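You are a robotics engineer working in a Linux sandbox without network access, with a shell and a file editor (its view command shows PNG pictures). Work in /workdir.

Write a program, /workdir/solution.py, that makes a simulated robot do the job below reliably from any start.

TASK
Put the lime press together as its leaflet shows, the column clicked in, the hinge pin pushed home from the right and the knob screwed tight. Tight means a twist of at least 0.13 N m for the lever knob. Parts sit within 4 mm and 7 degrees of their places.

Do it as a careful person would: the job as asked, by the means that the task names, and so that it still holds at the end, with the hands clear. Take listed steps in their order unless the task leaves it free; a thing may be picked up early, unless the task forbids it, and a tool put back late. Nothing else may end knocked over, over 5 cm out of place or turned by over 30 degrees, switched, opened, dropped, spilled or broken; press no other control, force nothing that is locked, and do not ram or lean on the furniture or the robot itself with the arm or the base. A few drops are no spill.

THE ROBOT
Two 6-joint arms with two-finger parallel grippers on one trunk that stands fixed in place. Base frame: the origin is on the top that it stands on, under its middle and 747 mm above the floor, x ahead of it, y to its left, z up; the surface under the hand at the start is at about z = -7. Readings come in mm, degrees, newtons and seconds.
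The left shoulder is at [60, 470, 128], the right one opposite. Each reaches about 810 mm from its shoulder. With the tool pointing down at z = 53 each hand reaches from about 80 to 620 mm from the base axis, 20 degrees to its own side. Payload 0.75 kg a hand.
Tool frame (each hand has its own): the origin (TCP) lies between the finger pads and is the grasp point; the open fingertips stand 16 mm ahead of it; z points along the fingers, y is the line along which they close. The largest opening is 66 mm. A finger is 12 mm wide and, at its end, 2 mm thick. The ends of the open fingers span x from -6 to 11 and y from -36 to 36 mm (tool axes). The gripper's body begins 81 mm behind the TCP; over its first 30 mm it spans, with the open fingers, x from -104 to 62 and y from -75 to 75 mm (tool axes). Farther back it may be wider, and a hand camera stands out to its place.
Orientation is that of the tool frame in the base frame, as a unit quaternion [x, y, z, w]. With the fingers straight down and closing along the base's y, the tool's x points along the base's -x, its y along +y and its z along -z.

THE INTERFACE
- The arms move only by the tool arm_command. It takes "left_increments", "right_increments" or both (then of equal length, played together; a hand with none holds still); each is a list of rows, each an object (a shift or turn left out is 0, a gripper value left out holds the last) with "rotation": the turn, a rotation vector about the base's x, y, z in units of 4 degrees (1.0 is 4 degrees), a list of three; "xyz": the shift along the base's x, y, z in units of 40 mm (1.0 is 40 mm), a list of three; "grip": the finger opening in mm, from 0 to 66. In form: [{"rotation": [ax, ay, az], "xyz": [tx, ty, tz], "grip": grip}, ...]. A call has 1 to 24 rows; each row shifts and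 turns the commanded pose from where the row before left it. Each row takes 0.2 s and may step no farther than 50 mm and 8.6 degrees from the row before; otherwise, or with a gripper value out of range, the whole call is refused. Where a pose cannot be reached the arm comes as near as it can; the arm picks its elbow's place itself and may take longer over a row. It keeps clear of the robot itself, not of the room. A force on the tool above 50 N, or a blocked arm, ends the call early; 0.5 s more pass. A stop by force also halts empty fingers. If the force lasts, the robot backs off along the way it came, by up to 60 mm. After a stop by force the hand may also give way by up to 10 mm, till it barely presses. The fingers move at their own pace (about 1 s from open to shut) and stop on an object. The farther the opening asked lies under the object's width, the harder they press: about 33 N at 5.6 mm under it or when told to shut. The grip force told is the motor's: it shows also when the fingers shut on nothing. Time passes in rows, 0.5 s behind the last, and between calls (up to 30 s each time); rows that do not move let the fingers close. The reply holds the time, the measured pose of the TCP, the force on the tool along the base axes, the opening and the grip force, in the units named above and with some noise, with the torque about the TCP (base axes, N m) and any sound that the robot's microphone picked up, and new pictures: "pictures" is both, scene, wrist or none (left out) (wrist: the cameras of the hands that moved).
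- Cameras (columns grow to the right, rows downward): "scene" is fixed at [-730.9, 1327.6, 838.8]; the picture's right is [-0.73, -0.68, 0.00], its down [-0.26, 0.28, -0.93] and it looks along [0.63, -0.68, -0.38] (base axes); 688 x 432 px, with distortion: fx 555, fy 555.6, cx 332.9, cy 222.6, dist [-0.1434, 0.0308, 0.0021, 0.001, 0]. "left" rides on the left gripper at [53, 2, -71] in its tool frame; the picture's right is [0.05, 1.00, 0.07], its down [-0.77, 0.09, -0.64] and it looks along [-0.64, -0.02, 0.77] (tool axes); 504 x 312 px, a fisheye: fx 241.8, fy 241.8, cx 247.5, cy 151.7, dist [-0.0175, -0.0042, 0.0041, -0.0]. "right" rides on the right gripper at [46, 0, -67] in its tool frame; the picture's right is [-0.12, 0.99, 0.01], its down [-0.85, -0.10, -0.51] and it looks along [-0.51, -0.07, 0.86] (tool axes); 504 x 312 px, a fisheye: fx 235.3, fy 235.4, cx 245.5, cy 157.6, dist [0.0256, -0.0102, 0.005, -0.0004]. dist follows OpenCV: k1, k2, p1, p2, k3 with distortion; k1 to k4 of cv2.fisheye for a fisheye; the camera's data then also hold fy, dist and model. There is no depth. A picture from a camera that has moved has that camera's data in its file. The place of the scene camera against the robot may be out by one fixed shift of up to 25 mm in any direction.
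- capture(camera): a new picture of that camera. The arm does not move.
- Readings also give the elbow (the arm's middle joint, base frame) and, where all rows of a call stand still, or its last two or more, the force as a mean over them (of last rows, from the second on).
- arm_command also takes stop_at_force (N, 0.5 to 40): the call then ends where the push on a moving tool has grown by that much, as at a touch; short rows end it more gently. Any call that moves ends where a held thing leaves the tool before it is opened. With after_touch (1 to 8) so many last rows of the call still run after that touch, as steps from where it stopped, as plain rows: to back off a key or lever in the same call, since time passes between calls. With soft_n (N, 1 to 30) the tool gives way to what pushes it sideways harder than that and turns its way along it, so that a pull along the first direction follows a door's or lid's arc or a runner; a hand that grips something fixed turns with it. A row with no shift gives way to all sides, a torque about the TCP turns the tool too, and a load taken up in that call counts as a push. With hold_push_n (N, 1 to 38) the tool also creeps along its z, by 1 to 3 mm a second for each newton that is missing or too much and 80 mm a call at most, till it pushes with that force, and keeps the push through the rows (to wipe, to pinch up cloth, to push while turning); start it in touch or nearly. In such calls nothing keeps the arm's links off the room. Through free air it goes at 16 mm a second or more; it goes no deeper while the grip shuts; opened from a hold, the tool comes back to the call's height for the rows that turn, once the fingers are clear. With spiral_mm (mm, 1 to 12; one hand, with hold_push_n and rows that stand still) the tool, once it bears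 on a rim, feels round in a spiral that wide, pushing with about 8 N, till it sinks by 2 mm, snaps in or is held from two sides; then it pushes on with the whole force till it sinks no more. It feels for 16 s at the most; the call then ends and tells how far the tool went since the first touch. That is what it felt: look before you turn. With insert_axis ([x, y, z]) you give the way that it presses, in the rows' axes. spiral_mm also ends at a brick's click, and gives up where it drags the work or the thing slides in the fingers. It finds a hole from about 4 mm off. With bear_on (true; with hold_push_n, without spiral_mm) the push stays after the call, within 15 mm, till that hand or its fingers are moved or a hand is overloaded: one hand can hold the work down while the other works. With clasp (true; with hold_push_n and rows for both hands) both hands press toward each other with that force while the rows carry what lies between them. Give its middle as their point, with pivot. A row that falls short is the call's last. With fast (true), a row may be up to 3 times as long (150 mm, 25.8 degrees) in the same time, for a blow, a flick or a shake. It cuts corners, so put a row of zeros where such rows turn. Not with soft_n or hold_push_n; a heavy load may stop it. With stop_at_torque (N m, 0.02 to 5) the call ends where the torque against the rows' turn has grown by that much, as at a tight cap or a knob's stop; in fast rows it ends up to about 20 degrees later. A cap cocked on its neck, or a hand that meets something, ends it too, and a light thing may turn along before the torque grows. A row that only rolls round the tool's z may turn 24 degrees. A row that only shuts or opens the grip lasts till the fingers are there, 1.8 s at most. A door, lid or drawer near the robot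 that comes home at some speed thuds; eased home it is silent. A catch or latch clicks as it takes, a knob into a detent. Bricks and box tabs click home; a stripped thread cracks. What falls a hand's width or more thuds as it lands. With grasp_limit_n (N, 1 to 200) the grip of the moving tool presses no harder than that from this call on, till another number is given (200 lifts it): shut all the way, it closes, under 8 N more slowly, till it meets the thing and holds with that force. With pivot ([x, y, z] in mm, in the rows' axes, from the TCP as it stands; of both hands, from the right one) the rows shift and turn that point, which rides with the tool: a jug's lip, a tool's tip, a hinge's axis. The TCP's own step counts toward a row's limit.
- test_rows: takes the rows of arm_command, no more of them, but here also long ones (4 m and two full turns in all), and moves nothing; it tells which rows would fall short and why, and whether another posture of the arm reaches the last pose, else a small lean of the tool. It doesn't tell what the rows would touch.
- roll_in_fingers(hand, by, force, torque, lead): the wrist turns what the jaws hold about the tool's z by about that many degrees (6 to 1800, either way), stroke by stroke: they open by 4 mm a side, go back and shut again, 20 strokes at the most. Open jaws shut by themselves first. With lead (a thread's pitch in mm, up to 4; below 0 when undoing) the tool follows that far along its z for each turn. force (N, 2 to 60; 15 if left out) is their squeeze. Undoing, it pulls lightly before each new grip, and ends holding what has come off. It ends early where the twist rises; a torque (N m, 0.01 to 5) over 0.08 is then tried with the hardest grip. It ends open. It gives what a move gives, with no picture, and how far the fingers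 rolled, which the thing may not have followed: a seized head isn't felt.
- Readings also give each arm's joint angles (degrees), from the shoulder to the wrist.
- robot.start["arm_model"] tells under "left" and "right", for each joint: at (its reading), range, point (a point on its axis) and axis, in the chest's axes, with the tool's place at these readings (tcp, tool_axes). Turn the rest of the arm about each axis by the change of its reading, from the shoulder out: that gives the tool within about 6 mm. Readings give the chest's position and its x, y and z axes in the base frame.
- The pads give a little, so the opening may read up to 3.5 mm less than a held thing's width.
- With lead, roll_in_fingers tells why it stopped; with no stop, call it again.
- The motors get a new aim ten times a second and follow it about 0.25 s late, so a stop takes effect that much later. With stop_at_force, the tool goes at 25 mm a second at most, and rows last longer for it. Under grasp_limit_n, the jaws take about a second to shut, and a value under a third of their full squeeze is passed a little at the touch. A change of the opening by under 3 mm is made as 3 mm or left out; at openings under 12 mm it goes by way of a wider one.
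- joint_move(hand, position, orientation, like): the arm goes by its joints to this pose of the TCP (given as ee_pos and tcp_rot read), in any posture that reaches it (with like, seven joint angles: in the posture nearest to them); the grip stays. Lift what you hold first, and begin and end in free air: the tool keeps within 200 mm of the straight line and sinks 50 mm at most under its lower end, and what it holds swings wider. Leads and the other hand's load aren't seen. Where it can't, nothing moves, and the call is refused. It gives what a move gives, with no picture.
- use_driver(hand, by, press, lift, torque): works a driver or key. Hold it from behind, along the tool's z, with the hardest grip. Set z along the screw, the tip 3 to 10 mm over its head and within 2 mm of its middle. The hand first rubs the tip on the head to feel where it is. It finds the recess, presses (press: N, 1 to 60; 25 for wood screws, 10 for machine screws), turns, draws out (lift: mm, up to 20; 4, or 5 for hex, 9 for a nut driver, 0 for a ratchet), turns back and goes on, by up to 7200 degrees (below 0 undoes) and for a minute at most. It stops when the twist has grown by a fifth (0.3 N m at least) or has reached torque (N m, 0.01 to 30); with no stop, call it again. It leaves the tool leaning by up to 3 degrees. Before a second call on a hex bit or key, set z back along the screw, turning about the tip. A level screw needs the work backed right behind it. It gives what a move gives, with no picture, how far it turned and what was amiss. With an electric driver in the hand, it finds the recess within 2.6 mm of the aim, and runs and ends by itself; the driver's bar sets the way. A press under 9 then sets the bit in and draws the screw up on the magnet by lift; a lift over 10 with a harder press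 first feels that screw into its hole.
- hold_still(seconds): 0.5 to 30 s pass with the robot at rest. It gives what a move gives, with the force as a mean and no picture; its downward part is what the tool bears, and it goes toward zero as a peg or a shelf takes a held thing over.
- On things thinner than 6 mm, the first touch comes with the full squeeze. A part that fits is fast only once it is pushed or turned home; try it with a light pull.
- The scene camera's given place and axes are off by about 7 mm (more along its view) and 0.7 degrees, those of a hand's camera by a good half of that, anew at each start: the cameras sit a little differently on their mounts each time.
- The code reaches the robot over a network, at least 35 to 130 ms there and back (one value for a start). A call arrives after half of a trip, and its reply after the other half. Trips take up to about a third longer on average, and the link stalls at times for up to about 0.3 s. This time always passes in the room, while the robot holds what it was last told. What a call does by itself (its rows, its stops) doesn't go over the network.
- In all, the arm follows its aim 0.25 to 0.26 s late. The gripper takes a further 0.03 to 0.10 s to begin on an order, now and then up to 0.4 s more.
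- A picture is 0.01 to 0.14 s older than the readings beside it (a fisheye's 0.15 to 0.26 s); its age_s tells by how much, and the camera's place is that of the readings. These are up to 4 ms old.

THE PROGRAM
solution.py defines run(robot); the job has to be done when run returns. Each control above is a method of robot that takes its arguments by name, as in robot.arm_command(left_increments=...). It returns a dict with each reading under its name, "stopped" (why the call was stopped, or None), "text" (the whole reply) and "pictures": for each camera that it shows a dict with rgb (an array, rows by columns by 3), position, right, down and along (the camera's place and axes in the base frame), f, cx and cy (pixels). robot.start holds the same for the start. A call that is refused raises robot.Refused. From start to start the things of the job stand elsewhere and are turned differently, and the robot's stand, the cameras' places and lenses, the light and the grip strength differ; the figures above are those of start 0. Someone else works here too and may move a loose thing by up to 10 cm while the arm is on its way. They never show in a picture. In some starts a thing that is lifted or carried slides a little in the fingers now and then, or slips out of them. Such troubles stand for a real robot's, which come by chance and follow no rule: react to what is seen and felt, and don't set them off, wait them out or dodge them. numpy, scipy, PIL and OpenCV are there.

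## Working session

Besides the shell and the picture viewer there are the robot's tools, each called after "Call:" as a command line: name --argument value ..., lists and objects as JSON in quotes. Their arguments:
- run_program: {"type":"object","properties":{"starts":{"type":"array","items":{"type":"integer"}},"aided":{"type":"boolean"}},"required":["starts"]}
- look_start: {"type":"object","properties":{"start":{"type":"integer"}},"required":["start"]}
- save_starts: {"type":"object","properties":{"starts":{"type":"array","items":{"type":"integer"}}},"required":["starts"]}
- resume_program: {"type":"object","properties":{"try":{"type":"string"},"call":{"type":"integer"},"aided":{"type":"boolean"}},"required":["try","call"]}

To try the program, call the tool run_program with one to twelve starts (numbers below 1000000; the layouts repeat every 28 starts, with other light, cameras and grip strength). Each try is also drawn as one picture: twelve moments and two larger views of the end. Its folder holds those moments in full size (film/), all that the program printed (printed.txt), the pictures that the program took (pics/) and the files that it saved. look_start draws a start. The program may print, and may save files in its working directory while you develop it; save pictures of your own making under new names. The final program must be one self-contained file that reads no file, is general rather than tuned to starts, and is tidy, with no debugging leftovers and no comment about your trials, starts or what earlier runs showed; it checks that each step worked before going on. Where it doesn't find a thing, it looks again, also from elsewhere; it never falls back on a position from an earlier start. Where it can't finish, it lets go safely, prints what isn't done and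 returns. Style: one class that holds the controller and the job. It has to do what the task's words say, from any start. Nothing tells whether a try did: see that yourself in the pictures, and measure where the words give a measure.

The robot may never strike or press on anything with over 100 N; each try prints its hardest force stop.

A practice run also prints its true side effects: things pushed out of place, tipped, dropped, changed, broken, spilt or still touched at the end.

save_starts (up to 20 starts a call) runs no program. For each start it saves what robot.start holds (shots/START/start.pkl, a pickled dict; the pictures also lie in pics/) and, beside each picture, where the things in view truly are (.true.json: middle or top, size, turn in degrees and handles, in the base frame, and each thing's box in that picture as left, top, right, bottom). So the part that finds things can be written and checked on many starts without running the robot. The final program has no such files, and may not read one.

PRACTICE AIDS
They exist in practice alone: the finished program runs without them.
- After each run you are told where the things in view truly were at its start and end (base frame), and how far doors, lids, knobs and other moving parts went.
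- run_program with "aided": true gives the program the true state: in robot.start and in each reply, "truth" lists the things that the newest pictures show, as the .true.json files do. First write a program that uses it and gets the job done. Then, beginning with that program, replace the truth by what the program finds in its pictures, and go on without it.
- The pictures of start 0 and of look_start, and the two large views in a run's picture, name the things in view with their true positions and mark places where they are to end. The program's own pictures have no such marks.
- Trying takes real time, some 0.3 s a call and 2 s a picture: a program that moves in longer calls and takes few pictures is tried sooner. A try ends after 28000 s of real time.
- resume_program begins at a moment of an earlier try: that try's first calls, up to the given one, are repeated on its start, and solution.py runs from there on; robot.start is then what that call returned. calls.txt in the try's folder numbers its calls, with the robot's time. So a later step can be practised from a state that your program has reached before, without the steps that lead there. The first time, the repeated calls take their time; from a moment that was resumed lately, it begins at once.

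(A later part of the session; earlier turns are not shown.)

```bash
cd /workdir && cat src/p_handling.py | tail -n +421; cat src/q_job.py
```

```text
            self.travel(OTHER[hand], PARKED[OTHER[hand]])
            self.travel(hand, joints_for(hand, tools[index] @ shift(z=-25)), OPEN)
            views = [self.look(hand)]
            self.refit(views, {"lever": ON_TABLE})
            if not self.sits_on_guide("pin", views) or home + self.off_seat("pin")[0] > OPEN - 6:
                raise RuntimeError("the pin hasn't gone in")
            tool = lever.pose @ shift(y=(head + self.off_seat("pin")[0]) / 2 - 1) @ grips[index]
            self.advance(hand, tool, tool[:3, 2], step=5)
            self.set_grip(hand, 0, grasp_limit_n=200)
            self.wait(3)
            excess = self.opening(hand) - home
            self.let_go(hand)
            if excess > -1.5:
                self.adopt("pin", self.seat("pin") @ shift(-excess))
            if abs(excess) < 1.5:
                return
            rise += 1.5 * np.sign(excess)
        raise RuntimeError("the pin isn't home")

    def roll(self, hand, angle, pace):
        """Rolls the wrist to this angle, and returns the twist that the fingers then give."""
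        aim = self.aim[hand]
        self.command(hand, list(np.linspace(aim, np.r_[aim[:5], angle], int(2 + abs(angle - aim[5]) / pace))[1:]))
        return -self.tool(hand)[:3, 2] @ self.reply[hand + "_torque"]

    def stroke(self, hand, angles, squeeze, enough):
        """Takes the knob anew and turns it through the wrist's angles.  Returns the twists, up to one that is enough."""
        knob, twists = self.things["knob"], []
        self.set_grip(hand, knob.pinch.width + 16)
        self.roll(hand, angles[0], 23)
        for _ in range(2):
            self.refit([self.look(hand)], {"knob": (3, 3, 1.5, 0.1, 0.1, 0.1)})
            here = self.tool(hand)
            goal = knob.pose @ turn("z", heading(-here[:3, 0] @ knob.pose[:3, :3])) @ knob.pinch.tool
            if norm(step_between(here, goal)[:3]) < 2:
                break
            self.nudge(hand, goal)
        self.set_grip(hand, 0, grasp_limit_n=squeeze)
        self.nudge(hand, shift(z=-1) @ self.tool(hand))
        for angle in angles[1:]:
            twists.append(self.roll(hand, angle, 11))
            if twists[-1] > enough:
                break
        self.roll(hand, self.aim[hand][5] - max(twists[-1], 0) / JOINT_STIFFNESS[5], 11)
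        return twists

    def screw_knob(self, hand):
        """Runs the knob down with a grip so light that it slips before the press turns, and tightens it."""
        self.travel(OTHER[hand], PARKED[OTHER[hand]])
        self.set_grip(hand, 0, grasp_limit_n=10)
        self.roll(hand, 165, 11)
        self.open_fingers(hand)
        self.adopt("knob", shift(z=self.off_seat("knob")[0]) @ self.seat("knob"))
        squeeze = 20
        for count in range(14):
            if self.stroke(hand, np.linspace(-165, 165, 7), 10, 0.1)[-1] > 0.1 or count > 8:
                twists = self.stroke(hand, np.arange(0, 25, 2), squeeze, 3 * TIGHT)
                if max(twists) > 3 * TIGHT or sorted(twists)[-3] > 1.8 * TIGHT:
                    return
                squeeze += 5
        raise RuntimeError("the knob doesn't get tight")

    # ------------------------------------------------------------ the job

    def shift_part(self, name, move):
        if not move:
            raise RuntimeError(f"no hand can move the {name}")
        self.take(name, move)
        self.put_down(name, move.goal)

    def fetch(self, name):
        """Takes a part with a grip that suits its seat, if need be after standing it elsewhere."""
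        base = self.things["base"].pose
        limit = self.fitting_cost(name, base, None) + DETOUR[name] + 1
        for _ in range(3):
            cloud = self.obstacles(without=[name])
            move = self.best_move(name, self.ways(name, self.things[name].pose, cloud), self.seat(name), cloud, True)
            aside = None if move and (move.cost < limit or self.threaded(name)) else self.move_aside(name, base)
            if move and not (aside and aside.cost + aside.onward + DETOUR[name] < move.cost):
                self.take(name, move)
                self.things[name].spin = move.spin
                return move
            self.shift_part(name, aside)
        raise RuntimeError(f"no grip brings the {name} to its seat")

    def explore(self):
        """Finds all the parts, with another survey from other places while one is missing."""
        for swing in (0, 6, -6):
            views = self.survey(swing)
            self.calibrate_on(views)
            self.find_surroundings(views)
            self.find_small_parts(views, [name for name in SEATS if name not in self.things])
            missing = [name for name in ("base", "rack", *SEATS) if name not in self.things]
            if not missing:
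                return
        raise RuntimeError("can't find the " + ", the ".join(missing))

    def persist(self, name, step, *arguments):
        """Does a step with a part.  After a mishap it takes stock and tries again."""
        for attempt in range(ATTEMPTS):
            try:
                if attempt:
                    self.take_stock(name)
                return step(*arguments)
            except RuntimeError as trouble:
                if attempt == ATTEMPTS - 1:
                    raise
                print(f"Trying again, as {trouble}.")

    def take_stock(self, name):
        """Gets the hands clear, and finds out where the press and this part are."""
        if self.things[name].hand:
            self.set_down(name)
        for hand in HANDS:
            self.travel(hand, raised(hand, self.joints(hand), 60))
            self.travel(hand, PARKED[hand], OPEN)
        middle = apply(self.things["base"].pose, press_shape(tuple(self.done), self.scale).middle)
        views = [self.view_from(self.watch_post(hand, middle, sight, distances=(120, 170, 230)))
                 for hand, sight in zip(HANDS, (135, 45))]
        if not self.confirm(views, "press", ON_TABLE):
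            self.find_again("base")
            self.adopt("press", self.things["base"].pose)
        if name != "base":
            body, way = self.things[name], self.way_in(name)
            before, near = body.pose, self.off_seat(name)[1] < 30
            guesses = [shift(*-out * way) @ self.seat(name) for out in np.arange(0, self.depth(name), 10)]
            if not (near and self.confirm(views, name, LOOSE, guesses, BEYOND_DOUBT) and self.off_seat(name)[1] < 10):
                body.pose = before
                self.find_again(name)

    def set_down(self, name):
        """Lets a held part go where it stays by itself; else draws it off the press and stands it on the table."""
        if name == "base" or self.threaded(name):
            self.let_go(self.things[name].hand)
            return
        if self.off_seat(name)[1] < 15:
            self.withdraw(name, self.depth(name) + 22, 6)
        other = OTHER[self.things[name].hand]
        self.travel(other, PARKED[other])
        move = self.move_aside(name, self.things["base"].pose)
        if not move:
            raise RuntimeError(f"there is no place for the {name}")
        self.put_down(name, move.goal)

    def place_base(self):
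        """Slides the base to where both arms can work on it, after clearing its way."""
        site = self.site_for_press()
        if self.on_brink("pin"):
            site.blocking = ["pin", *(name for name in site.blocking if name != "pin")]
        for name in site.blocking:
            self.persist(name, self.clear_away, name, site.path)
        self.slide_base(site.path)

    def on_brink(self, name):
        """Whether a part lies at the rack's edge, where the least jolt may set it rolling."""
        body = self.things[name]
        place = flat(apply(body.pose, [body.shape.core]))
        return under(self.things["rack"], place, 8)[0] and not under(self.things["rack"], place, -8)[0]

    def clear_away(self, name, path):
        self.shift_part(name, self.move_aside(name, path[-1], path))

    def fit_part(self, name):
        body = self.things[name]
        if not (name == "pin" and self.threaded(name)):
            self.fetch(name)
        hand = body.hand
        if not self.threaded(name):
            self.line_up(name)
            if name in LEDGES:
                self.enter(name)
        if name == "pin":
            if hand:
                self.start_pin()
                self.drive_pin()
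                self.let_go(hand)
            self.pinch_pin()
        elif name == "knob":
            self.feed(name, 0, 1.5, 3.5)
            self.screw_knob(hand)
            self.let_go(hand)
            self.travel(OTHER[hand], self.watch_post(OTHER[hand], body.pose[:3, 3], 90).posture)
            self.inspect(name, hand)
        else:
            self.lower(name)
            if name == "column":
                self.click_column()
            self.let_go(hand)
            if name != "column":
                self.inspect(name, hand)
        self.done.append(name)
        self.adopt("press", self.things["base"].pose)

    def build(self):
        try:
            self.explore()
            self.persist("base", self.place_base)
            for name in SEATS:
                self.persist(name, self.fit_part, name)
            print("The lime press is put together.")
        except (RuntimeError, self.robot.Refused) as trouble:
            print(f"Giving up, as {trouble}.  Not fitted:", ", ".join(name for name in SEATS if name not in self.done))
        self.clear_hands()

    def clear_hands(self):
        for hand in HANDS:
            try:
                for name in [name for name, body in self.things.items() if body.hand == hand]:
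                    self.set_down(name)
                self.travel(hand, PARKED[hand])
            except (RuntimeError, self.robot.Refused) as trouble:
                print(f"The {hand} hand isn't clear, as {trouble}.")


def run(robot):
    PressBuilder(robot).build()
```

```bash
cd /workdir && cat src/c_parts.py src/h_grips.py
```

```text
# ---------------------------------------------------------------- the parts of the press

# Each part's frame has z = 0 where the part stands.  The press's x points to its front, its y to the pin's head.
BOWL_X, TOWER_TOP, COLUMN_LENGTH, HOLE_Z, STUD_X, PIN_RADIUS, CHEEK_Y = 75.0, 85.7, 166.0, 156.0, 146.0, 8.8, 11.4
PLATE_TOP, RACK_TOP, HINGE_Z, PIN_HEAD = 14.3, 10.0, 24.0, 13.7
COLUMN_IN_RACK, FUNNEL_IN_RACK = np.array([-70.6, -40.6, RACK_TOP]), np.array([61.6, -37.4, 14.0])
SEATS = {"column": shift(z=55.7), "cup": shift(BOWL_X, 0, 11.7), "holder": shift(z=TOWER_TOP),
         "funnel": shift(BOWL_X, 0, 69.5), "cone": shift(BOWL_X, 0, 97.5), "spring": shift(z=111.7),
         "head": shift(z=155.7), "lever": shift(z=187.7),
         "pin": shift(0, CHEEK_Y, 211.7 - PIN_RADIUS) @ turn("z", -90), "knob": shift(STUD_X, 0, 224.7)}
# What guides each part into its seat, and how far from the seat the two begin to overlap.
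GUIDES = {"column": ("base", 30), "cup": ("base", 3), "holder": ("column", 136), "funnel": ("holder", 26),
          "cone": ("funnel", 10), "spring": ("column", 110), "head": ("column", 66), "lever": ("column", 22.4),
          "pin": ("lever", 32), "knob": ("lever", 12)}
# How deep in its guide a part may still catch on a ledge, and whether it fits closely along and across the press.
LEDGES = {"column": (1, 1, 1), "holder": (14, 1, 1), "spring": (14, 1, 1), "head": (14, 1, 1), "lever": (1, 0, 1),
          "cone": (1, 0, 0), "knob": (0, 0, 0)}
# How far from its seat the fingers leave a part at the latest.
SHORT = {"column": 4.0, "holder": 4.0, "pin": 9.0}
# The point of a part that goes in first, where that is not its origin.
NOSES = {"lever": (0, 0, 11.6), "pin": (32, 0, PIN_RADIUS)}
TONES = {"base": GREEN, "holder": GREEN, "head": GREEN, "lever": GREEN, "pin": BLACK, "knob": BLACK}
ROUND = ("cup", "funnel", "cone", "spring", "knob")


@functools.cache
def solids():
    green, upright = {"bevel": 1.2, "tone": GREEN}, turn("x", 90)
    lying = shift(z=PIN_RADIUS) @ turn("y", 90)
    roof = np.array([(-13, 33), (14, 33), (14, 37), (0, 41.5), (-13, 37)])
    return {
        "base": [pierced(outline(-29.6, 129.7, -54.8, 54.8, 2, [14] * 4), PLATE_TOP, (BOWL_X, 0, 27.4), 11.7,
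                         hole_trust=0.3, **green),
                 sleeve((20.45, 17.5), (10.25, 7.4), PLATE_TOP, TOWER_TOP)],
        "column": [moved(upright, pierced(outline(-10, 10, 0, COLUMN_LENGTH, -7, (9.9, 9.9, 0, 0)), 7,
                                          (0, HOLE_Z, 3.25)))],
        "cup": [lathe([(0, 0), (25.5, 0), (25.5, 49.5), (23.7, 49.5), (23.7, 1.5), (0, 1.5)],
                      tone=(PLAIN, PLAIN, BRIGHT, DARK, PLAIN), trust=(0, 0.7, 1, 1.5, 0, 0))],
        "holder": [sleeve((17.6, 14.75), (10.4, 7.55), 0, 26), block(16.6, 44, -8.9, 8.9, 0, 10, **green),
                   moved(shift(BOWL_X), lathe([(33.9, 0), (33.9, 9.8), (24.85, 9.8), (24.85, 0), (33.9, 0)],
                                              **green))],
        "funnel": [lathe([(2.6, 0), (4.7, 0), (4.7, 5.5), (24, 19.5), (24, 26), (29.4, 26), (29.4, 37.8),
                          (27.5, 37.8), (27.5, 28), (22, 28), (22, 20.4), (2.6, 7), (2.6, 0)],
                         tone=[PLAIN] * 6 + [BRIGHT, DARK, BRIGHT, DARK, BRIGHT, DARK])],
        "cone": [lathe([(0, 0), (26.5, 0), (26.5, 1.2), (18.6, 1.2), (18.6, 10), (17.5, 17), (15.5, 23), (11.8, 28),
                        (6, 32), (0, 34.6)], tone=[BRIGHT, PLAIN, BRIGHT] + [PLAIN] * 6,
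                       trust=(1, 1, 1, 0, *[0.7] * 6))],
        "spring": [lathe([(15.4, 0), (15.4, 44), (13.3, 44), (13.3, 0), (15.4, 0)], bevel=1, pitch=(5.5, 5.5, 0, 0, 0),
                         tone=(BRIGHT, BRIGHT, PLAIN, PLAIN), trust=(1, 1, 0.3, 0, 1))],
        "head": [sleeve((17.6, 14.75), (10.4, 7.55), 0, 32), block(16.6, 84, -9, 9, 24.3, 32, **green),
                 moved(shift(BOWL_X), lathe([(0, 0), (27.7, 0), (27.5, 5), (26.5, 10), (24.5, 15), (21, 19), (15, 22),
                                             (9, 24.5), (0, 25)], trust=0.6))],
        "lever": [block(67.5, 84, -7.1, 7.1, 0, 25, **green), block(14, 158, -7.4, 7.4, 25, 37, **green),
                  *(moved(upright, pierced(outline(-12.2, 24, 11.6, 37, y, [4] * 4), y + 3.8, (0, 24, 3.3),
                                           tone=GREEN)) for y in (-CHEEK_Y, CHEEK_Y - 3.8)),
                  moved(upright, capped([np.c_[roof, np.full(5, y)] for y in (-7.6, 7.6)], tone=GREEN)),
                  moved(shift(STUD_X), lathe([(0, 37), (3.5, 37), (3.5, 48.6), (0, 48.6)], 16))],
        "pin": [moved(lying, lathe([(0, -13.7), (PIN_RADIUS, -13.7), (PIN_RADIUS, 0), (0, 0)], 24, tone=BLACK)),
                moved(lying, lathe([(0, 0), (2.9, 0), (2.9, 28), (1.6, 32), (0, 32)], 16))],
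        "knob": [lathe([(0, 0), (9.4, 0), (12.3, 4), (14.9, 9), (15.6, 14), (15.6, 19), (13.9, 24), (11, 26.8),
                        (6, 29), (0, 29.5)], tone=BLACK)],
        "rack": [block(-104.6, 104.6, -74.7, 74.7, 0, RACK_TOP, tone=(PLAIN, PLAIN, WOOD)),
                 pierced(outline(27.8, 95.4, -71.3, -3.4, RACK_TOP), 40, (61.6, -37.4, 25.4)),
                 block(-91.6, -50.1, -58.6, -22.7, RACK_TOP, 39.5), block(-97, -56, 27.3, 62.6, RACK_TOP, 20),
                 block(-19, -1, -30, -22, RACK_TOP, 19)],
        "leaflet": [moved(turn("y", -54), block(0, 330, -212, 212, -2, 0, tone=BRIGHT))],
    }


# ---------------------------------------------------------------- the robot's own shape

# Pieces are given by two rectangles (x0, x1, y0, y1, z); a finger's y counts from its pad.
FINGER = (((-22.7, 20, 5.6, 27.6, -42), (-2.3, 7.5, 0, 1.8, 16)),
          ((-27, 29, 6, 34, -62), (-23, 27, 5.6, 30, -42)), ((-18, 20, 4, 34, -78), (-20, 22, 4, 34, -62)))


def piece(lower, upper):
    return np.array([outline(*lower), outline(*upper)])


def finger_pieces(opening):
    pieces = [piece(*ends) + (0, opening / 2, 0) for ends in FINGER]
    return [side for corners in pieces for side in (corners, corners[:, ::-1] * (1, -1, 1))]


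def fingertips(opening):
    """The edges of the fingers that stand out against the room for the hand's own camera."""
    root = [(19.1, 27.6, -42), (-22.7, 27.6, -42), (-22.7, 5.65, -42), (23, 5.65, -42)]
    tip = [(7.7, 1.8, 16), (-2.3, 1.8, 16), (-2.3, 0.05, 16), (7.3, 0.05, 16)]
    corners = np.array([0.8 * np.array(root) + 0.2 * np.array(tip), tip]) + (0, opening / 2, 0)
    return shape_of([capped(list(side), tone=BLACK, trust=(0, 0, 1, 1))
                     for side in (corners, corners[:, ::-1] * (1, -1, 1))])


def clear_of_fingers(lens, mount, opening, size):
    """The mask of the pixels that show the room."""
    spots = np.dstack(np.meshgrid(np.arange(size[1]), np.arange(size[0])))
    clear = (norm(spots - lens.centre) < 0.505 * size[1]).astype(np.uint8)
    clear[[0, -1]] = clear[:, [0, -1]] = 0
    for lower, upper in finger_pieces(opening):
        rings = pixels(lens, apply(inverse(mount), np.linspace(lower, upper, 6)))
        for pair in zip(rings, rings[1:]):
            cv2.fillConvexPoly(clear, cv2.convexHull(np.concatenate(pair).round().astype(np.int32)), 0)
    return cv2.erode(clear, cv2.getStructuringElement(cv2.MORPH_ELLIPSE, (7, 7)))


def box(x0, x1, y0, y1, z0, z1):
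    return piece((x0, x1, y0, y1, z0), (x0, x1, y0, y1, z1))


def cells_of(pieces):
    """Convex pieces with their bounding planes."""
    corners = np.array(pieces, float)
    lower, upper = corners[:, 0], corners[:, 1]
    sides = unit(np.cross(np.roll(upper, -1, axis=1) - lower, upper - np.roll(lower, -1, axis=1)))
    normals = np.concatenate([sides, np.broadcast_to([UP, -UP], (len(corners), 2, 3))], axis=1)
    corners = corners.reshape(-1, 8, 3)
    return Record(corners=corners, planes=np.dstack([normals, -(normals @ corners.transpose(0, 2, 1)).max(axis=2)]))


@functools.cache
def arm_cells(opening):
    """The fingers, the rail, the camera, the bracket, the wrist and the two links, each in its link's frame."""
    hand = [*finger_pieces(opening), box(-28, 28, -75, 75, -106, -72), box(28, 66, -18, 18, -92, -62),
            box(-117, -28, -25, 25, -145, -88), box(-32, 32, -45, 45, -222, -106)]
    upper_arm = piece((-25, 25, -45, 45, 0), (-25, 85, -45, 45, 325))
    cells = cells_of([*hand, box(-25, 25, -40, 40, -FOREARM, 0), upper_arm])
    cells.links = [5] * len(hand) + [3, 1]
    return cells


def cloud_of(faces, spacing):
    """Points all over the faces, about that far apart."""
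    points = []
    for corners in faces:
        a, b, c = np.roll(corners, -np.argmin(norm(corners - np.roll(corners, -1, axis=0))), axis=0)
        edge = np.linspace(a, b, int(2 + 1.5 * norm(b - a) / spacing))
        points.append(np.linspace(edge, c, int(2 + 1.5 * norm(c - a) / spacing)).reshape(-1, 3))
    points = np.concatenate([faces.reshape(-1, 3), *points])
    return points[np.unique(np.floor(points / spacing) @ (1e8, 1e4, 1), return_index=True)[1]]


@functools.lru_cache(maxsize=32)
def part_shape(name, scale):
    shape = shape_of(solids()[name], scale)
    bounds = [scale * np.c_[solid.faces.min(axis=(0, 1)), solid.faces.max(axis=(0, 1))] for solid in solids()[name]]
    shape.cells, shape.core = cells_of([box(*bound.ravel()) for bound in bounds]), bounds[0].mean(axis=1)
    shape.cloud = cloud_of(shape.faces, 14 if name == "leaflet" else 5.5)
    return shape


def in_press(name, scale):
    return pose_of(scale * SEATS[name][:3, 3], SEATS[name][:3, :3]) if name in SEATS else np.eye(4)


@functools.lru_cache(maxsize=2)
def press_shape(names, scale):
    return shape_of([moved(in_press(name, scale), part_shape(name, scale)) for name in names])


def symmetries(name, scale, step=15):
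    """The turns that leave a part as it is."""
    if name == "pin":
        axis = shift(z=scale * PIN_RADIUS)
        return [axis @ turn("x", angle) @ inverse(axis) for angle in range(0, 360, step)]
    turns = [turn("z", angle) for angle in range(0, 360, step if name in ROUND else 180 if name == "column" else 360)]
    if name == "spring":
        turns += [shift(z=part_shape(name, scale).high[2]) @ DOWN @ spin for spin in turns]
    return turns


@functools.cache
def resting_poses(name, scale):
    """The ways in which a part can lie with its core over the origin, the upright one first."""
    shape = part_shape(name, scale)
    volumes = np.linalg.det(shape.faces)
    corners = shape.faces.reshape(-1, 3) - volumes @ shape.faces.sum(axis=1) / (4 * volumes.sum())
    hull, downs = ConvexHull(corners), [-UP]
    turns = np.array(symmetries(name, scale))[:, :3, :3]
    for k in np.argsort(-hull.equations[:, 3]):
        down = hull.equations[k, :3]
        bears = np.linalg.lstsq(corners[hull.simplices[k]].T, down, rcond=None)[0].min() > -1e-6
        low = hull.equations[k, 3] > -32 * scale
        if bears and low and angle_between((turns @ down)[:, None], np.array(downs)).min() > 30:
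            downs.append(down)
    rests = []
    for down in downs:
        tipped = pose_of((0, 0, 0), Rotation.align_vectors([-UP], [down])[0].as_matrix())
        rests.append(shift(*-apply(tipped, shape.core)[:2], -apply(tipped, shape.faces)[..., 2].min()) @ tipped)
    return [shift(*-shape.core[:2]), *rests[1:]]


# ---------------------------------------------------------------- ways to hold the parts

PAD, TIP = np.array([2.5, 0, 10]), np.array([2.5, 0, 16])
BACK_OFF = 45.0
# A grip with this demerit serves only to shift a part on the table.
SHIFT_ONLY = 6.0
# The spot between the pads, the width there, the headings and the best tilt of the tool, and the grip's demerit.
PINCHES = {
    "base": [((0, 0, 56), 40.9, (90, 270), 0, 0), ((0, 0, 56), 35, (0, 180), 0, 0)],
    "column": [((0, 0, 90), 14, (0,), 45, 0), ((0, 0, 125), 14, (0,), 35, 1), ((0, 0, 105), 20, (90,), 40, 2)],
    "cup": [((0, 0, 34), 51, (0,), 20, 0)],
    "holder": [((0, 0, 18), 29.5, (0, 180), 45, 0), ((0, 0, 21), 35.2, (90, 270), 45, 1.5),
               ((32, 0, 9), 17.8, (0, 180), 20, SHIFT_ONLY),
               *((apply(shift(BOWL_X) @ turn("z", way), (0, 29.4, 9)), 9, (way, way + 180), 20, SHIFT_ONLY)
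                 for way in range(-180, 1, 45))],
    "funnel": [((0, 0, 34), 58.8, (0,), 10, 0), *(((0, y, 37), 1.9, (0,), 5, 1) for y in (-28.45, 28.45))],
    "cone": [((0, 0, 10), 36.4, (0,), 15, 0)],
    "spring": [((0, 0, 31), 30.8, (0,), 30, 0)],
    "head": [((0, 0, 19), 29.5, (0, 180), 25, 0), ((34, 0, 30), 18, (0, 180), 20, 3),
             ((BOWL_X, 0, 10), 55.2, (45, 135, 225, 315), 20, SHIFT_ONLY)],
    "lever": [((x, 0, 31), 14.8, (0, 180), 30, abs(x - 50) / 30) for x in (36, 55, 76, 100, 125)],
    "pin": [((-7, 0, 9.3), 17.6, (0,), 0, 0), ((-7, 0, 9.3), 17.6, (180,), 0, 2),
            *(((x, 0, 10), 5.8, (0, 180), 0, SHIFT_ONLY) for x in (10, 22)),
            ((9.15, 0, 10), 45.7, (90, 270), 0, 2 * SHIFT_ONLY)],
    "knob": [((-2.5, 0, 16.5), 31.2, (0,), 0, 0)],
}


@functools.cache
def grips_for(name, scale):
    """The poses of the tool in a part's frame in which it can hold the part, the best first."""
    cloud, grips = part_shape(name, scale).cloud.T, []
    for spot, width, headings, best, demerit in PINCHES[name]:
        opening = min(scale * width + 9, 66)
        cells = cells_of(arm_cells(round(opening)).corners[:10].reshape(-1, 2, 4, 3))
        for way, tilt in itertools.product(headings, range(-180, 180, 10)):
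            tool = shift(*scale * np.array(spot)) @ turn("z", way) @ turn("y", -best - tilt) @ DOWN @ shift(*-PAD)
            room = gaps(cells, tool[None], cloud, -np.inf)
            if room[:6].min() > 1.5 and room[6:].min() > 7:
                slant = SHIFT_ONLY if tilt and name == "knob" else min((tilt / 18) ** 2, SHIFT_ONLY)
                grips.append(Record(tool=tool, width=scale * width, opening=opening,
                                    cost=demerit + slant + abs(tilt) / 100))
    return sorted(grips, key=lambda grip: grip.cost)


def strain(q):
    """How awkward a posture is."""
    if q is None or q[4] < 14 or q[2] < 26 or wrist_radius(q) < 100:
        return np.inf
    elbow, forearm, wrist, roll = np.abs(q[2:]).tolist()
    excess = ((60 - elbow) / 20, (36 - elbow) / 5, (35 - wrist) / 15, (wrist - 110) / 10, (forearm - 60) / 35,
              (roll - 140) / 20, (170 - wrist_radius(q)) / 35)
    return sum(part * part for part in excess if part > 0) + (forearm / 120) ** 2 + (roll / 300) ** 2


def easiest(hand, tools, lift, opening, cloud, floor, limit=np.inf):
    """Which of the tool's poses is easiest to reach, also backed off and lifted: its cost and its index."""
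    options = []
    for index, tool in enumerate(tools):
        if tool[2, 2] < -0.3 and strain(joints_for(hand, tool, 5)) < limit:
            stations = (tool, tool @ shift(z=-BACK_OFF), shift(*lift) @ tool, shift(*lift / 2) @ tool)
            postures = [joints_for(hand, station, 5) for station in stations]
            options.append((max(map(strain, postures)), index, postures))
    best = None
    for cost, index, postures in sorted(options):
        total = cost
        for q in postures:
            if total < limit:
                room = arm_room(hand, q, opening, cloud, floor - 1)
                total = max(total, cost + (max(18 - room, 0) / 6) ** 2 if room > 9 else np.inf)
        if total < limit:
            limit, best = total, index
    return (np.inf, None) if best is None else (limit, best)
```

```bash
cd /workdir && cat src/o_planning.py src/n_seeing.py
```

```text
    # ------------------------------------------------------------ planning

    def in_press(self, name):
        return in_press(name, self.scale)

    def seat(self, name):
        """Where a part belongs, going by the part that guides it."""
        guide = GUIDES[name][0]
        return self.things[guide].pose @ inverse(self.in_press(guide)) @ self.in_press(name)

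    def reach(self, hand, name, pose, grip, cloud, seated=False, limit=np.inf):
        """The cost of taking or leaving a part at a pose with a grip, and the part's turn that suits this best."""
        way = -pose[:3, 0] if seated and name == "pin" else UP
        if seated and name == "pin" and way[1] * np.sign(SHOULDER[hand][1]) < -0.15:
            return np.inf, None  # The arm that backs the press would have to cross this one.
        short = SHORT.get(name, 0) * seated
        lift = self.scale * GUIDES[name][1] + 22 - short if seated else LIFT + 15 * (name == "column")
        poses = [pose @ spin for spin in symmetries(name, self.scale)]
        for failed in () if seated else self.failed_grips:
            poses = [pose for pose in poses if np.abs((pose @ grip.tool - failed) / (0.3, 0.3, 0.3, 25)).max() > 1]
        cost, index = easiest(hand, [shift(*short * way) @ pose @ grip.tool for pose in poses], lift * way,
                              min(grip.width + 6, OPEN) if seated else grip.opening, cloud, self.table, limit)
        return cost, None if index is None else poses[index]

    def ways(self, name, pose, cloud, seated=False):
        """The hands and grips that can take a part from a pose or leave it there, the easiest first."""
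        ways = []
        for hand, grip in itertools.product(HANDS, grips_for(name, self.scale)):
            if not seated or grip.cost < SHIFT_ONLY:
                cost, turned = self.reach(hand, name, pose, grip, cloud, seated)
                if turned is not None:
                    ways.append(Record(hand=hand, grip=grip, start=turned, cost=cost + grip.cost))
        return sorted(ways, key=lambda way: way.cost)

    def best_move(self, name, ways, goal, cloud, seated=False, limit=np.inf):
        """The best of the ways to take a part that also bring it to the goal, or None."""
        best = None
        for way in ways:
            if way.cost < limit and (not seated or way.grip.cost < SHIFT_ONLY):
                cost, turned = self.reach(way.hand, name, goal, way.grip, cloud, seated, limit - way.cost)
                if turned is not None:
                    limit = way.cost + cost
                    best = Record(**{**vars(way), "cost": limit, "spin": inverse(goal) @ turned, "goal": turned})
        return best

    def press_before(self, name, base):
        """Points on the press, as far as it is built before this part, and on what stays round it."""
        earlier = ["base", *SEATS][:list(SEATS).index(name) + 1]
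        clouds = [apply(base @ self.in_press(other), self.shape(other).cloud).T for other in earlier]
        return np.concatenate([self.obstacles(without=["base", *SEATS]), *clouds], axis=1)

    def site_for_press(self):
        """A path for the base to where both arms can work on the press, and the parts that lie in its way."""
        loose = [name for name in SEATS if name != "column"]
        fixed = self.obstacles(without=["base", *loose]).T
        clouds = [apply(self.things[name].pose, self.shape(name).cloud) for name in loose]
        routes = slides(self.things["base"], [fixed[fixed[:, 2] < self.table + 100], *clouds])
        ways = {name: self.ways(name, self.things[name].pose, self.after(name)) for name in SEATS}
        effort = routes.steps / 6 + 2 * (routes.steps > 0) + 999 * (routes.met & 1)
        effort += sum(DETOUR[name] * (routes.met >> bit & 1) for bit, name in enumerate(loose, 1))
        effort += (np.maximum(210 - np.abs(routes.origins), 0) / 30) ** 2
        stretch = 0
        for hand, ahead, easy in (("left", BOWL_X, 560), ("left", 0, 540), ("right", 0, 490), ("right", STUD_X, 430)):
            reach = np.abs(routes.origins + ahead * routes.turns - flat(SHOULDER[hand]))
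            stretch += (np.maximum(reach - easy, 0) / 40) ** 2
        sites = []
        for node in np.argsort(effort + stretch)[:4000]:
            if len(sites) < 36 and effort[node] < 99 and all(
                    np.hypot(abs(routes.origins[node] - routes.origins[site.node]) / 55,
                             abs(routes.turns[node] - routes.turns[site.node]) / 0.33) > 1 for site in sites):
                site = Record(node=node, path=[], cost=effort[node],
                              blocking=[name for bit, name in enumerate(loose, 1) if routes.met[node] >> bit & 1])
                while node >= 0:
                    site.path.insert(0, shift(*at_height(routes.origins[node], self.table))
                                     @ turn("z", np.angle(routes.turns[node], deg=True)))
                    node = routes.before[node]
                self.rate_site(site, ways, min((other.cost for other in sites), default=np.inf))
                sites.append(site)
        return min(sites, key=lambda site: site.cost)

    def after(self, name):
        """Points on what still lies about when it is this part's turn."""
        return self.obstacles(without=["base", *SEATS][:list(SEATS).index(name) + 2])

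    def rate_site(self, site, ways, limit):
        """Adds the cost of fitting the parts at a site, and notes those that the press would hem in."""
        base = site.path[-1]
        for name in SEATS:
            if site.cost < limit:
                site.cost += self.fitting_cost(name, base, None if name in site.blocking else ways[name])
        for name in SEATS:
            if site.cost < limit and ways[name] and name not in site.blocking:
                cloud = np.concatenate([self.after(name), *(self.press_before(name, base @ turn("z", off))
                                                            for off in (-5, 5))], axis=1)
                cramped = self.ways(name, self.things[name].pose, cloud)
                if not cramped or cramped[0].cost > ways[name][0].cost + DETOUR[name]:
                    site.blocking.append(name)
                    site.cost += DETOUR[name]

    def fitting_cost(self, name, base, ways):
        """How hard it is to fit a part to a press at this pose: in one of these ways, or else by a detour."""
        seat, cloud = base @ self.in_press(name), self.press_before(name, base)
        any_way = [Record(hand=hand, grip=grip, cost=grip.cost) for grip in grips_for(name, self.scale) for hand in HANDS]
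        best = self.best_move(name, any_way, seat, cloud, True)
        if not best or ways is None:
            return best.cost if best else 100
        direct = self.best_move(name, ways, seat, cloud, True, best.cost + DETOUR[name])
        return direct.cost if direct else best.cost + DETOUR[name]

    def move_aside(self, name, base, path=()):
        """The best move that stands a part off the path, where it can be taken for a press at this pose."""
        cloud = np.concatenate([self.obstacles(without=[name]),
                                *(apply(pose, self.shape("base").cloud[::3]).T for pose in path[::-3])], axis=1)
        body = self.things[name]
        if body.hand:
            taking = [Record(hand=body.hand, grip=Record(**{**vars(body.pinch), "tool": inverse(body.grip)}), cost=0)]
        else:
            taking = self.ways(name, body.pose, self.obstacles(without=[name]))
        seating = self.ways(name, base @ self.in_press(name), self.press_before(name, base), True)
        taking, seating = ([way for hand in HANDS for way in [way for way in ways if way.hand == hand][:6]]
                           for ways in (taking, seating))
        here, best, limit = flat(self.things[name].pose[:3, 3]), None, np.inf
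        for place in sorted(lattice(120 - 480j, 560 + 330j, 30).ravel(), key=lambda place: abs(place - here)):
            for yaw in range(0, 360, 360 if name in ROUND else 30) if taking and seating else ():
                toll = abs(place - here) / 200
                if toll + min(way.cost for way in taking) + min(way.cost for way in seating) > limit - 0.5:
                    break
                goal = shift(*at_height(place, self.table)) @ turn("z", yaw) @ resting_poses(name, self.scale)[0]
                room = part_room(self.shape(name), goal, cloud)
                toll += (FAR - room) / 12
                onward = room > 18 and self.best_move(name, seating, goal, cloud, limit=limit - toll)
                move = onward and self.best_move(name, taking, goal, cloud, limit=limit - toll - onward.cost)
                if move:
                    best, limit = move, toll + onward.cost + move.cost
                    best.onward = onward.cost
        return best

    # ------------------------------------------------------------ finding things

    def look(self, hand):
        """A view from the hand's camera, taken with the arm at rest."""
        self.wait(0.5)
        picture = self.robot.capture(camera=hand)["pictures"][hand]
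        return prepare(Record(hand=hand, joints=read_joints(self.reply, hand), opening=self.opening(hand),
                              mount=self.mount[hand], lens=lens_of(picture), rgb=picture["rgb"]), self.errors)

    def survey(self, swing=0.0):
        """Views of the whole table; with a swing of the arms they are taken from other places."""
        views = []
        for hand in HANDS:
            self.travel(hand, PARKED[hand], OPEN)
        for hand in HANDS:
            for posture in [*(np.array(SURVEY[hand]) + swing * np.eye(6)[0]), PARKED[hand]]:
                if arm_room(hand, posture, OPEN, self.obstacles(hand), self.table) > 20:
                    self.travel(hand, posture)
                    views.append(self.look(hand))
        return views

    def shape(self, name):
        return part_shape(name, 1.0 if name == "leaflet" else self.scale)

    def on_table(self, pose):
        return shift(*pose[:2, 3], self.table) @ turn("z", heading(pose[:2, 0]))

    def free_places(self, name, area, step):
        """Places in the area that no other thing takes up, with the levels that a part would lie on there."""
        places = lattice(*area, step).ravel()
        spots = [at_height(places, self.table)]
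        for other, height in (("rack", RACK_TOP), ("base", PLATE_TOP)):
            if other in self.things and other != name:
                spots.append(at_height(places[under(self.things[other], places, 4)], self.table + self.scale * height))
        spots, taken = np.concatenate(spots), KDTree(np.r_[self.clutter[:0 if name == "pin" else None], fixture_cloud()])
        spots = spots[taken.query(spots + 12 * UP, distance_upper_bound=16)[0] > 15]
        for other, body in self.things.items():
            for corners in body.shape.cells.corners if other != name else ():
                local = apply(inverse(body.pose), spots + 6 * UP)
                spots = spots[((local < corners.min(axis=0)) | (local > corners.max(axis=0))).any(axis=1)]
        return flat(spots), spots[:, 2]

    def rated(self, name, views, found):
        """Bodies fitted to the poses that a search found, the likeliest first."""
        others, bodies = [body for other, body in self.things.items() if other != name], []
        lean = 7 if name in ("pin", "lever", "funnel") else 1
        for score, pose in found:
            body = body_of(self.shape(name), pose, np.array([5, 5, 1.5 + lean / 2, lean, lean, 6]))
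            fit(views, [body], others, (2, 1) if name in SEATS else (6, 3, 1.5))
            body.merit = body.support + min(score, 0.7)
            bodies.append(body)
        return sorted(bodies, key=lambda body: -body.merit)

    def sightings(self, name, views, area=WORK_AREA, tipped=False):
        """Where in the area a part may stand upright, or lie in any other way."""
        shape, rests, found = self.shape(name), resting_poses(name, self.scale), []
        bare = blanked(views, [body for other, body in self.things.items() if other == "leaflet"])
        for rest in rests[1:] if tipped else rests[:1]:
            step = 8 if name == "base" else 5 if tipped and name not in TONES else 4
            places, levels = self.free_places(name, area, step)
            if name in TONES:
                core = at_height(places, levels + apply(rest, shape.core)[2])
                likely = tone_share(views, core, TONES[name]) > (0.55 if TONES[name] == GREEN else 0.4)
                places, levels = places[likely], levels[likely]
            if name == "column" and not tipped:
                levels[:] = self.table + self.scale * RACK_TOP
            if name == "funnel" and not tipped and "rack" in self.things:
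                seat = apply(self.things["rack"].pose, self.scale * FUNNEL_IN_RACK)
                places, levels = np.r_[places, flat(seat)], np.r_[levels, seat[2]]
            upright = abs(rest[2, 2]) > 0.98
            yaws = ([0] if upright and name in ROUND else [0, 45, 90, 135] if upright and name == "column"
                    else np.arange(0, 360, 4 if shape.radius > 60 else 10 if name == "pin" else 20))
            if len(places):
                found += search(bare, shape, rest, TONES.get(name, BRIGHT), places, levels, yaws, step)
        return self.rated(name, views, sorted(found, key=lambda item: -item[0])[:10])

    def keep(self, name, bodies):
        if bodies and bodies[0].support > CLEAR:
            self.things[name] = bodies[0]

    def calibrate_on(self, views):
        """Finds the arms' errors, the table's height and the size of the press, and with them its green parts."""
        fingers = [finger_sight([view for view in views if view.hand == hand]) for hand in HANDS]
        errors = calibrate(np.zeros(24), [], [], fingers, blurs=(12, 8, 4, 2, 1))[0]
        links = link_views([prepare(view, errors) for view in views])
        self.errors = calibrate(errors, views, links, fingers, blurs=(20, 8, 3, 1.2, 0.7))[0]
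        self.table, self.scale, self.things = -4.0, 1.0, {}
        for names, blurs in ((("base",), (5, 2.5, 1.2)), (("holder", "head"), (2, 1, 0.7))):
            for name in names:
                for body in self.sightings(name, views)[:1]:
                    if name == "base" or (body.support > SURE and abs(body.pose[2, 3] - self.table) < 5):
                        self.things[name], body.pose = body, self.on_table(body.pose)
            self.errors, rise, growth = calibrate(self.errors, views, links, fingers, [*self.things.values()], blurs)
            self.table, self.scale = self.table + rise, self.scale * growth
            for name, body in self.things.items():
                body.shape = self.shape(name)

    def find_surroundings(self, views):
        """Finds the leaflet, the rack with the column, and all coloured things that are no part of the job."""
        places = lattice(*WORK_AREA, 14).ravel()
        for name, tone, yaws in (("leaflet", BRIGHT, np.arange(-30, 31, 3)), ("rack", WOOD, np.arange(0, 360, 6))):
            found = search(views, self.shape(name), np.eye(4), tone, places, np.full(len(places), self.table), yaws, 14)
            self.keep(name, self.rated(name, views, found))
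        if "rack" in self.things:
            seat = self.things["rack"].pose @ shift(*self.scale * COLUMN_IN_RACK)
            self.keep("column", self.rated("column", views, [(0.5, seat), (0.5, seat @ turn("z", 90))]))
        self.keep("lever", self.sightings("lever", views))
        places = lattice(WORK_AREA[0], WORK_AREA[1] + 200j, 6)
        vivid = tone_share(blanked(views, self.things.values()), at_height(places.ravel(), self.table + 30), VIVID)
        vivid = ndimage.binary_fill_holes(vivid.reshape(places.shape) > 0.6)
        for body in self.things.values():
            vivid &= ~under(body, places, 15)
        places = places[ndimage.binary_dilation(ndimage.binary_opening(vivid), iterations=1)]
        self.clutter = np.concatenate([at_height(places, self.table + z) for z in (15, 35, 57)])

    def find_small_parts(self, views, names):
        """Gives these parts the places that suit them best together; one that stands nowhere may lie tipped."""

        def worth(choice):
            cores = [apply(body.pose, body.shape.core) for body in choice if body]
            apart = all(norm(a - b) > 20 for a, b in itertools.combinations(cores, 2))
            return apart * sum(body.merit for body in choice if body)

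        for tipped in (False, True):
            missing = [name for name in names if name not in self.things]
            options = [[body for body in self.sightings(name, views, tipped=tipped) if body.support > SURE] + [None]
                       for name in missing]
            best = max(itertools.product(*options), key=worth)
            self.things.update({name: body for name, body in zip(missing, best) if body})
```

```bash
cd /workdir && cat dev/harness.py dev/whole.py dev/ed.py solution.py; cat dev/sm dev/lg; ls dev
```

```text
"""Development wrapper: counts calls, logs them, saves states and fits."""
import lib,traceback
from lib import *
class Spy:
    def __init__(s,r,n=0): s.r=r;s.start=r.start;s.Refused=r.Refused;s.n=n;s.log=[];s.truth={}
    def __getattr__(s,k):
        def f(**kw):
            rep=getattr(s.r,k)(**kw);s.n+=1;s.log.append((s.n,k,kw,{a:b for a,b in rep.items() if a not in('pictures','text') and (a!='truth' or k=='capture')}))
            for t in rep.get('truth') or []: s.truth[NAMES.get(t['name'],t['name'])]=t
            if rep.get('stopped'): say(s.n,'STOPPED',rep['stopped'])
            if rep.get('heard'): say(s.n,'HEARD',rep['heard'])
            return rep
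        return f
_out=None
def say(*a):
    global _out
    if _out is None: _out=open('log.txt','a')
    print(*[np.round(x,2) if isinstance(x,(float,np.ndarray)) else x for x in a],file=_out,flush=True)
def raw(v): return Record(**{**{k:x for k,x in vars(v).items() if k not in('image','clear')},'rgb':os.getcwd()+f'/v/{v.n}.png'})
class Dev(PressBuilder):
    def __init__(s,robot,state=None):
        if robot: os.makedirs('v',exist_ok=True);lib.print=lambda *a:(say(s.robot.n,'!!',*a))
        if state is None: super().__init__(Spy(robot))
        else: s.restore(pickle.load(open(state,'rb')) if isinstance(state,str) else state);s.robot=Spy(robot,s.n) if robot else None;s.reply=robot.start if robot else s.last
    def state(s):
        d={k:x for k,x in vars(s).items() if k not in('robot','reply','things','shots','fitted','quiet')}
        d['things']={n:Record(**{**vars(b),'shape':None}) for n,b in s.things.items()};d['n']=s.robot.n;d['truth']=s.robot.truth;d['last']={a:b for a,b in s.reply.items() if a not in('pictures','truth')};return pickle.loads(pickle.dumps(d))
    def restore(s,d):
        s.failed_grips=[];s.posts=[];s.clicked="column" in d["done"];vars(s).update(d)
        for n,b in s.things.items(): b.shape=s.shape(n)
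    def save(s,tag): pickle.dump(s.state(),open(f'state_{tag}.pkl','wb'));say('==',tag,'call',s.robot.n,'t',s.reply['time'],'cpu',round(time.process_time()))
    def look(s,h):
        v=super().look(h);v.n=s.robot.n;cv2.imwrite(f'v/{v.n}.png',v.rgb[...,::-1]);pickle.dump(raw(v),open(f'v/{v.n}.pkl','wb'));return v
    def measure(s,views,spreads,*a,**k):
        keep=lib.fit;got=[];lib.fit=lambda *x:got.extend(keep(*x))
        try: B=super().measure(views,spreads,*a,**k)
        finally: lib.fit=keep
        if s.robot:
            s.shots.append((views,spreads,a,B,got))
            if not s.quiet: s.note(s.state(),*s.shots.pop())
        return B
    shots=[];quiet=False
    def note(s,st,views,spreads,a,B,got,tag=''):
        f=f'v/m{s.robot.n:04d}'
        while os.path.exists(f+'.pkl'): f+='b'
        pickle.dump((st,[raw(v) for v in views],spreads,a,[b.pose for b in B]+[v.pose for v in got]),open(f+'.pkl','wb'))
        ch=lambda n,b:to_six(inverse(b.about)@b.pose@inverse(st['things']['base' if n=='press' else n].pose)@b.about).round(1)
        say(s.robot.n,'m'+tag,*[f'{n} s{b.support:.2f}/{b.seen:.0f} {ch(n,b)}' for n,b in zip(spreads,B)])
    def confirm(s,views,name,*a,**k):
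        if not s.robot: return super().confirm(views,name,*a,**k)
        st=s.state();s.quiet=True;s.shots=[]
        try: r=super().confirm(views,name,*a,**k)
        finally: s.quiet=False
        P=s.things['base' if name=='press' else name].pose
        s.note(st,*max(s.shots,key=lambda x:x[3][0].support+np.allclose(x[3][0].pose,P)),str(len(s.shots))+('' if r else 'NO'));s.shots=[];return r
    def advance(s,hand,goal,*a,**k):
        n=s.robot.n;r=super().advance(hand,goal,*a,**k);e=step_between(s.tool(hand),goal);say(s.robot.n,f'adv {r:.1f} n{s.robot.n-n}',e[:3].round(1),f'r{norm(e[3:]):.1f} F',np.round(s.reply[hand+'_force']).astype(int));return r
    def set_grip(s,hand,*a,**k):
        r=super().set_grip(hand,*a,**k);a[0]<1 and say(s.robot.n,'grip',s.opening(hand),s.reply[hand+'_gripper_force']);return r
    def explore(s):
        super().explore();say('scale',s.scale,'table',s.table,*[f'{n[:3]}{b.support*100:.0f}' for n,b in s.things.items()]);s.save('survey')
    def site_for_press(s):
        r=super().site_for_press();say('site',r.path[-1][:2,3],heading(r.path[-1][:2,0]),r.blocking,len(r.path),r.cost);return r
    def grasp(s,n,w):
        say(s.robot.n,'# grasp',n,w.hand,f'c{w.cost:.1f}',to_six(w.grip.tool).round());s.save(f'{s.robot.n}');super().grasp(n,w)
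    def fit_part(s,n): s.save(f'{n}_{s.robot.n}');super().fit_part(n);say(s.robot.n,'## fitted',n,s.robot.n)
    def line_up(s,n): s.save(f'{n}_taken_{s.robot.n}');super().line_up(n);s.save(f'{n}_lined_{s.robot.n}')
    def take_stock(s,n): s.save(f'stock_{s.robot.n}');super().take_stock(n)
    def stroke(s,*a): r=super().stroke(*a);say(s.robot.n,'stroke',np.array(r));return r
def guarded(c,f):
    try: f()
    except Exception: say('!! CRASH','\n'.join(l[:160] for l in traceback.format_exc(-4).split('\n')[1:] if l.strip(' ^~')))
    c.save('end');pickle.dump(c.robot.log,open('calls.pkl','wb'))
def view(v,e):
    if isinstance(v,str): v=pickle.load(open(v,'rb'))
    if isinstance(v.rgb,str): v.rgb=cv2.imread(v.rgb)[...,::-1].copy()
    return prepare(v,e)
def shot(path):
    st,V,spreads,a,poses=pickle.load(open(path,'rb'));c=Dev(None,st);return c,[view(v,c.errors) for v in V],spreads,a,poses
def survey_views(run):
    d=f'/workdir/runs/{run}';c=Dev(None,d+'/state_survey.pkl');N=sorted(int(os.path.basename(f)[:-4]) for f in glob.glob(d+'/v/[0-9]*.pkl'))
    return c,[view(f'{d}/v/{n}.pkl',c.errors) for n in N if n<=c.n][-17:]
import sys; sys.path.insert(0,'/workdir/dev')
from harness import *
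def run(robot):
    c=Dev(robot);guarded(c,c.build)
def sub(f,a,b,n=1):
    f='/workdir/src/'+f;s=open(f).read();assert a in s,(f,a);assert n!=1 or s.count(a)==1,('many',a);open(f,'w').write(s.replace(a,b))
def between(f,a,b,new):
    f='/workdir/src/'+f;s=open(f).read();i=s.index(a);j=s.index(b,i+1) if b else len(s);open(f,'w').write(s[:i]+new+s[j:])
def redef(f,new):
    """replace the def whose name starts new"""
    import re
    new=new.strip('\n');head=re.search(r'^( *)def (\w+)\(',new,re.M);ind=head.group(1)
    f='/workdir/src/'+f;L=open(f).read().split('\n');i=next(k for k,l in enumerate(L) if l.startswith(head.group(0)))
    j=next((k for k in range(i+1,len(L)) if L[k].strip() and len(L[k])-len(L[k].lstrip())<=len(ind)),len(L))
    while not L[j-1].strip(): j-=1
    open(f,'w').write('\n'.join(L[:i]+new.split('\n')+L[j:]))
import sys; sys.path.insert(0,'/workdir/dev')
from harness import *
def run(robot):
    f,n=open('/workdir/dev/arg').read().split()
    st,V,sp,a,poses=pickle.load(open('/workdir/runs/'+f,'rb'));st['n']=int(n);c=Dev(robot,st);c.adopt('lever',poses[1])
    for h in HANDS: c.lead[h]=-JOINT_SAG;c.aim[h]=read_joints(c.reply,h)+c.lead[h]+c.slack[h]
    h=c.things['pin'].hand;o=OTHER[h];way=c.way_in('pin');X=c.things['base'].pose[:3,0];T0={a:c.tool(a) for a in HANDS};old=c.command
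    def cmd(*a,**k):
        r=old(*a,**k);d,e=(c.tool(a)[:3,3]-T0[a][:3,3] for a in(h,o));say(f"{(d-e)@way:.1f}(x{d@X:.1f} z{d[2]:.1f} b{e@way:.0f} F{-way@c.reply[h+'_force']:.0f},{way@c.reply[o+'_force']:.0f})");return r
    c.command=cmd
    def f(): c.drive_pin();c.look(h)
    guarded(c,f)
#!/bin/bash
# summary of runs
for d in /workdir/runs/${1}*; do echo "$(basename $d): $(grep -E '^scale|^site|!!|## fitted|STOPPED|HEARD|== end' $d/log.txt | sed 's/^[0-9]* ## fitted \(...\)[a-z]* /\1/;s/Trying again, as//;s/STOPPED stopped in row [0-9]* (\(.\)[a-z]* hand):/STOP\1/;s/; the commanded.*//;s/ and bears again.*//;s/  */ /g;s/\[ /[/g;s/\(\.[0-9]\)[0-9]/\1/g' | cut -c1-${2:-110} | tr '\n' '|')"; done
#!/bin/bash
# lg RUN [from to]
d=$(ls -d /workdir/runs/${1} /workdir/runs/${1}* 2>/dev/null | if [ -d "/workdir/runs/${1}" ] && [ -n "$1" ]; then head -1; else tail -1; fi)
sed 's/  */ /g;s/\[ /[/g;s/ \]/]/g;s/np.float64//g;s/-0\. /0 /g;s/-0\.\]/0]/g;s/\([0-9]\)\. /\1 /g;s/\([0-9]\)\.\]/\1]/g;s/\([[ -]\)0\./\1./g' $d/log.txt | awk -v a=${2:-0} -v b=${3:-99999} '{if ($1 ~ /^[0-9]+$/) n=$1; if (n+0>=a && n+0<=b && ($1!="==" || $2=="end")) print}'
__pycache__
arg
cal11.pkl
cal12.pkl
cal12b.pkl
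calls.py
cam.py
dims.py
ed.py
harness.py
hyst.py
hyst2.py
kfit.py
kfit2.py
kin.py
lay.py
lg
lib.py
lifts.py
mock.py
mont.py
moves.py
pins.py
quant.py
sfm.py
show.py
sm
stops.py
survey_pick.py
t1.py
t10.py
t11.py
t12.py
t13.py
t14.py
t15.py
t16.py
t17.py
t18.py
t2.py
t3.py
t4.py
t5.py
t6.py
t7.py
t8.py
t9.py
torq.py
whole.py
```

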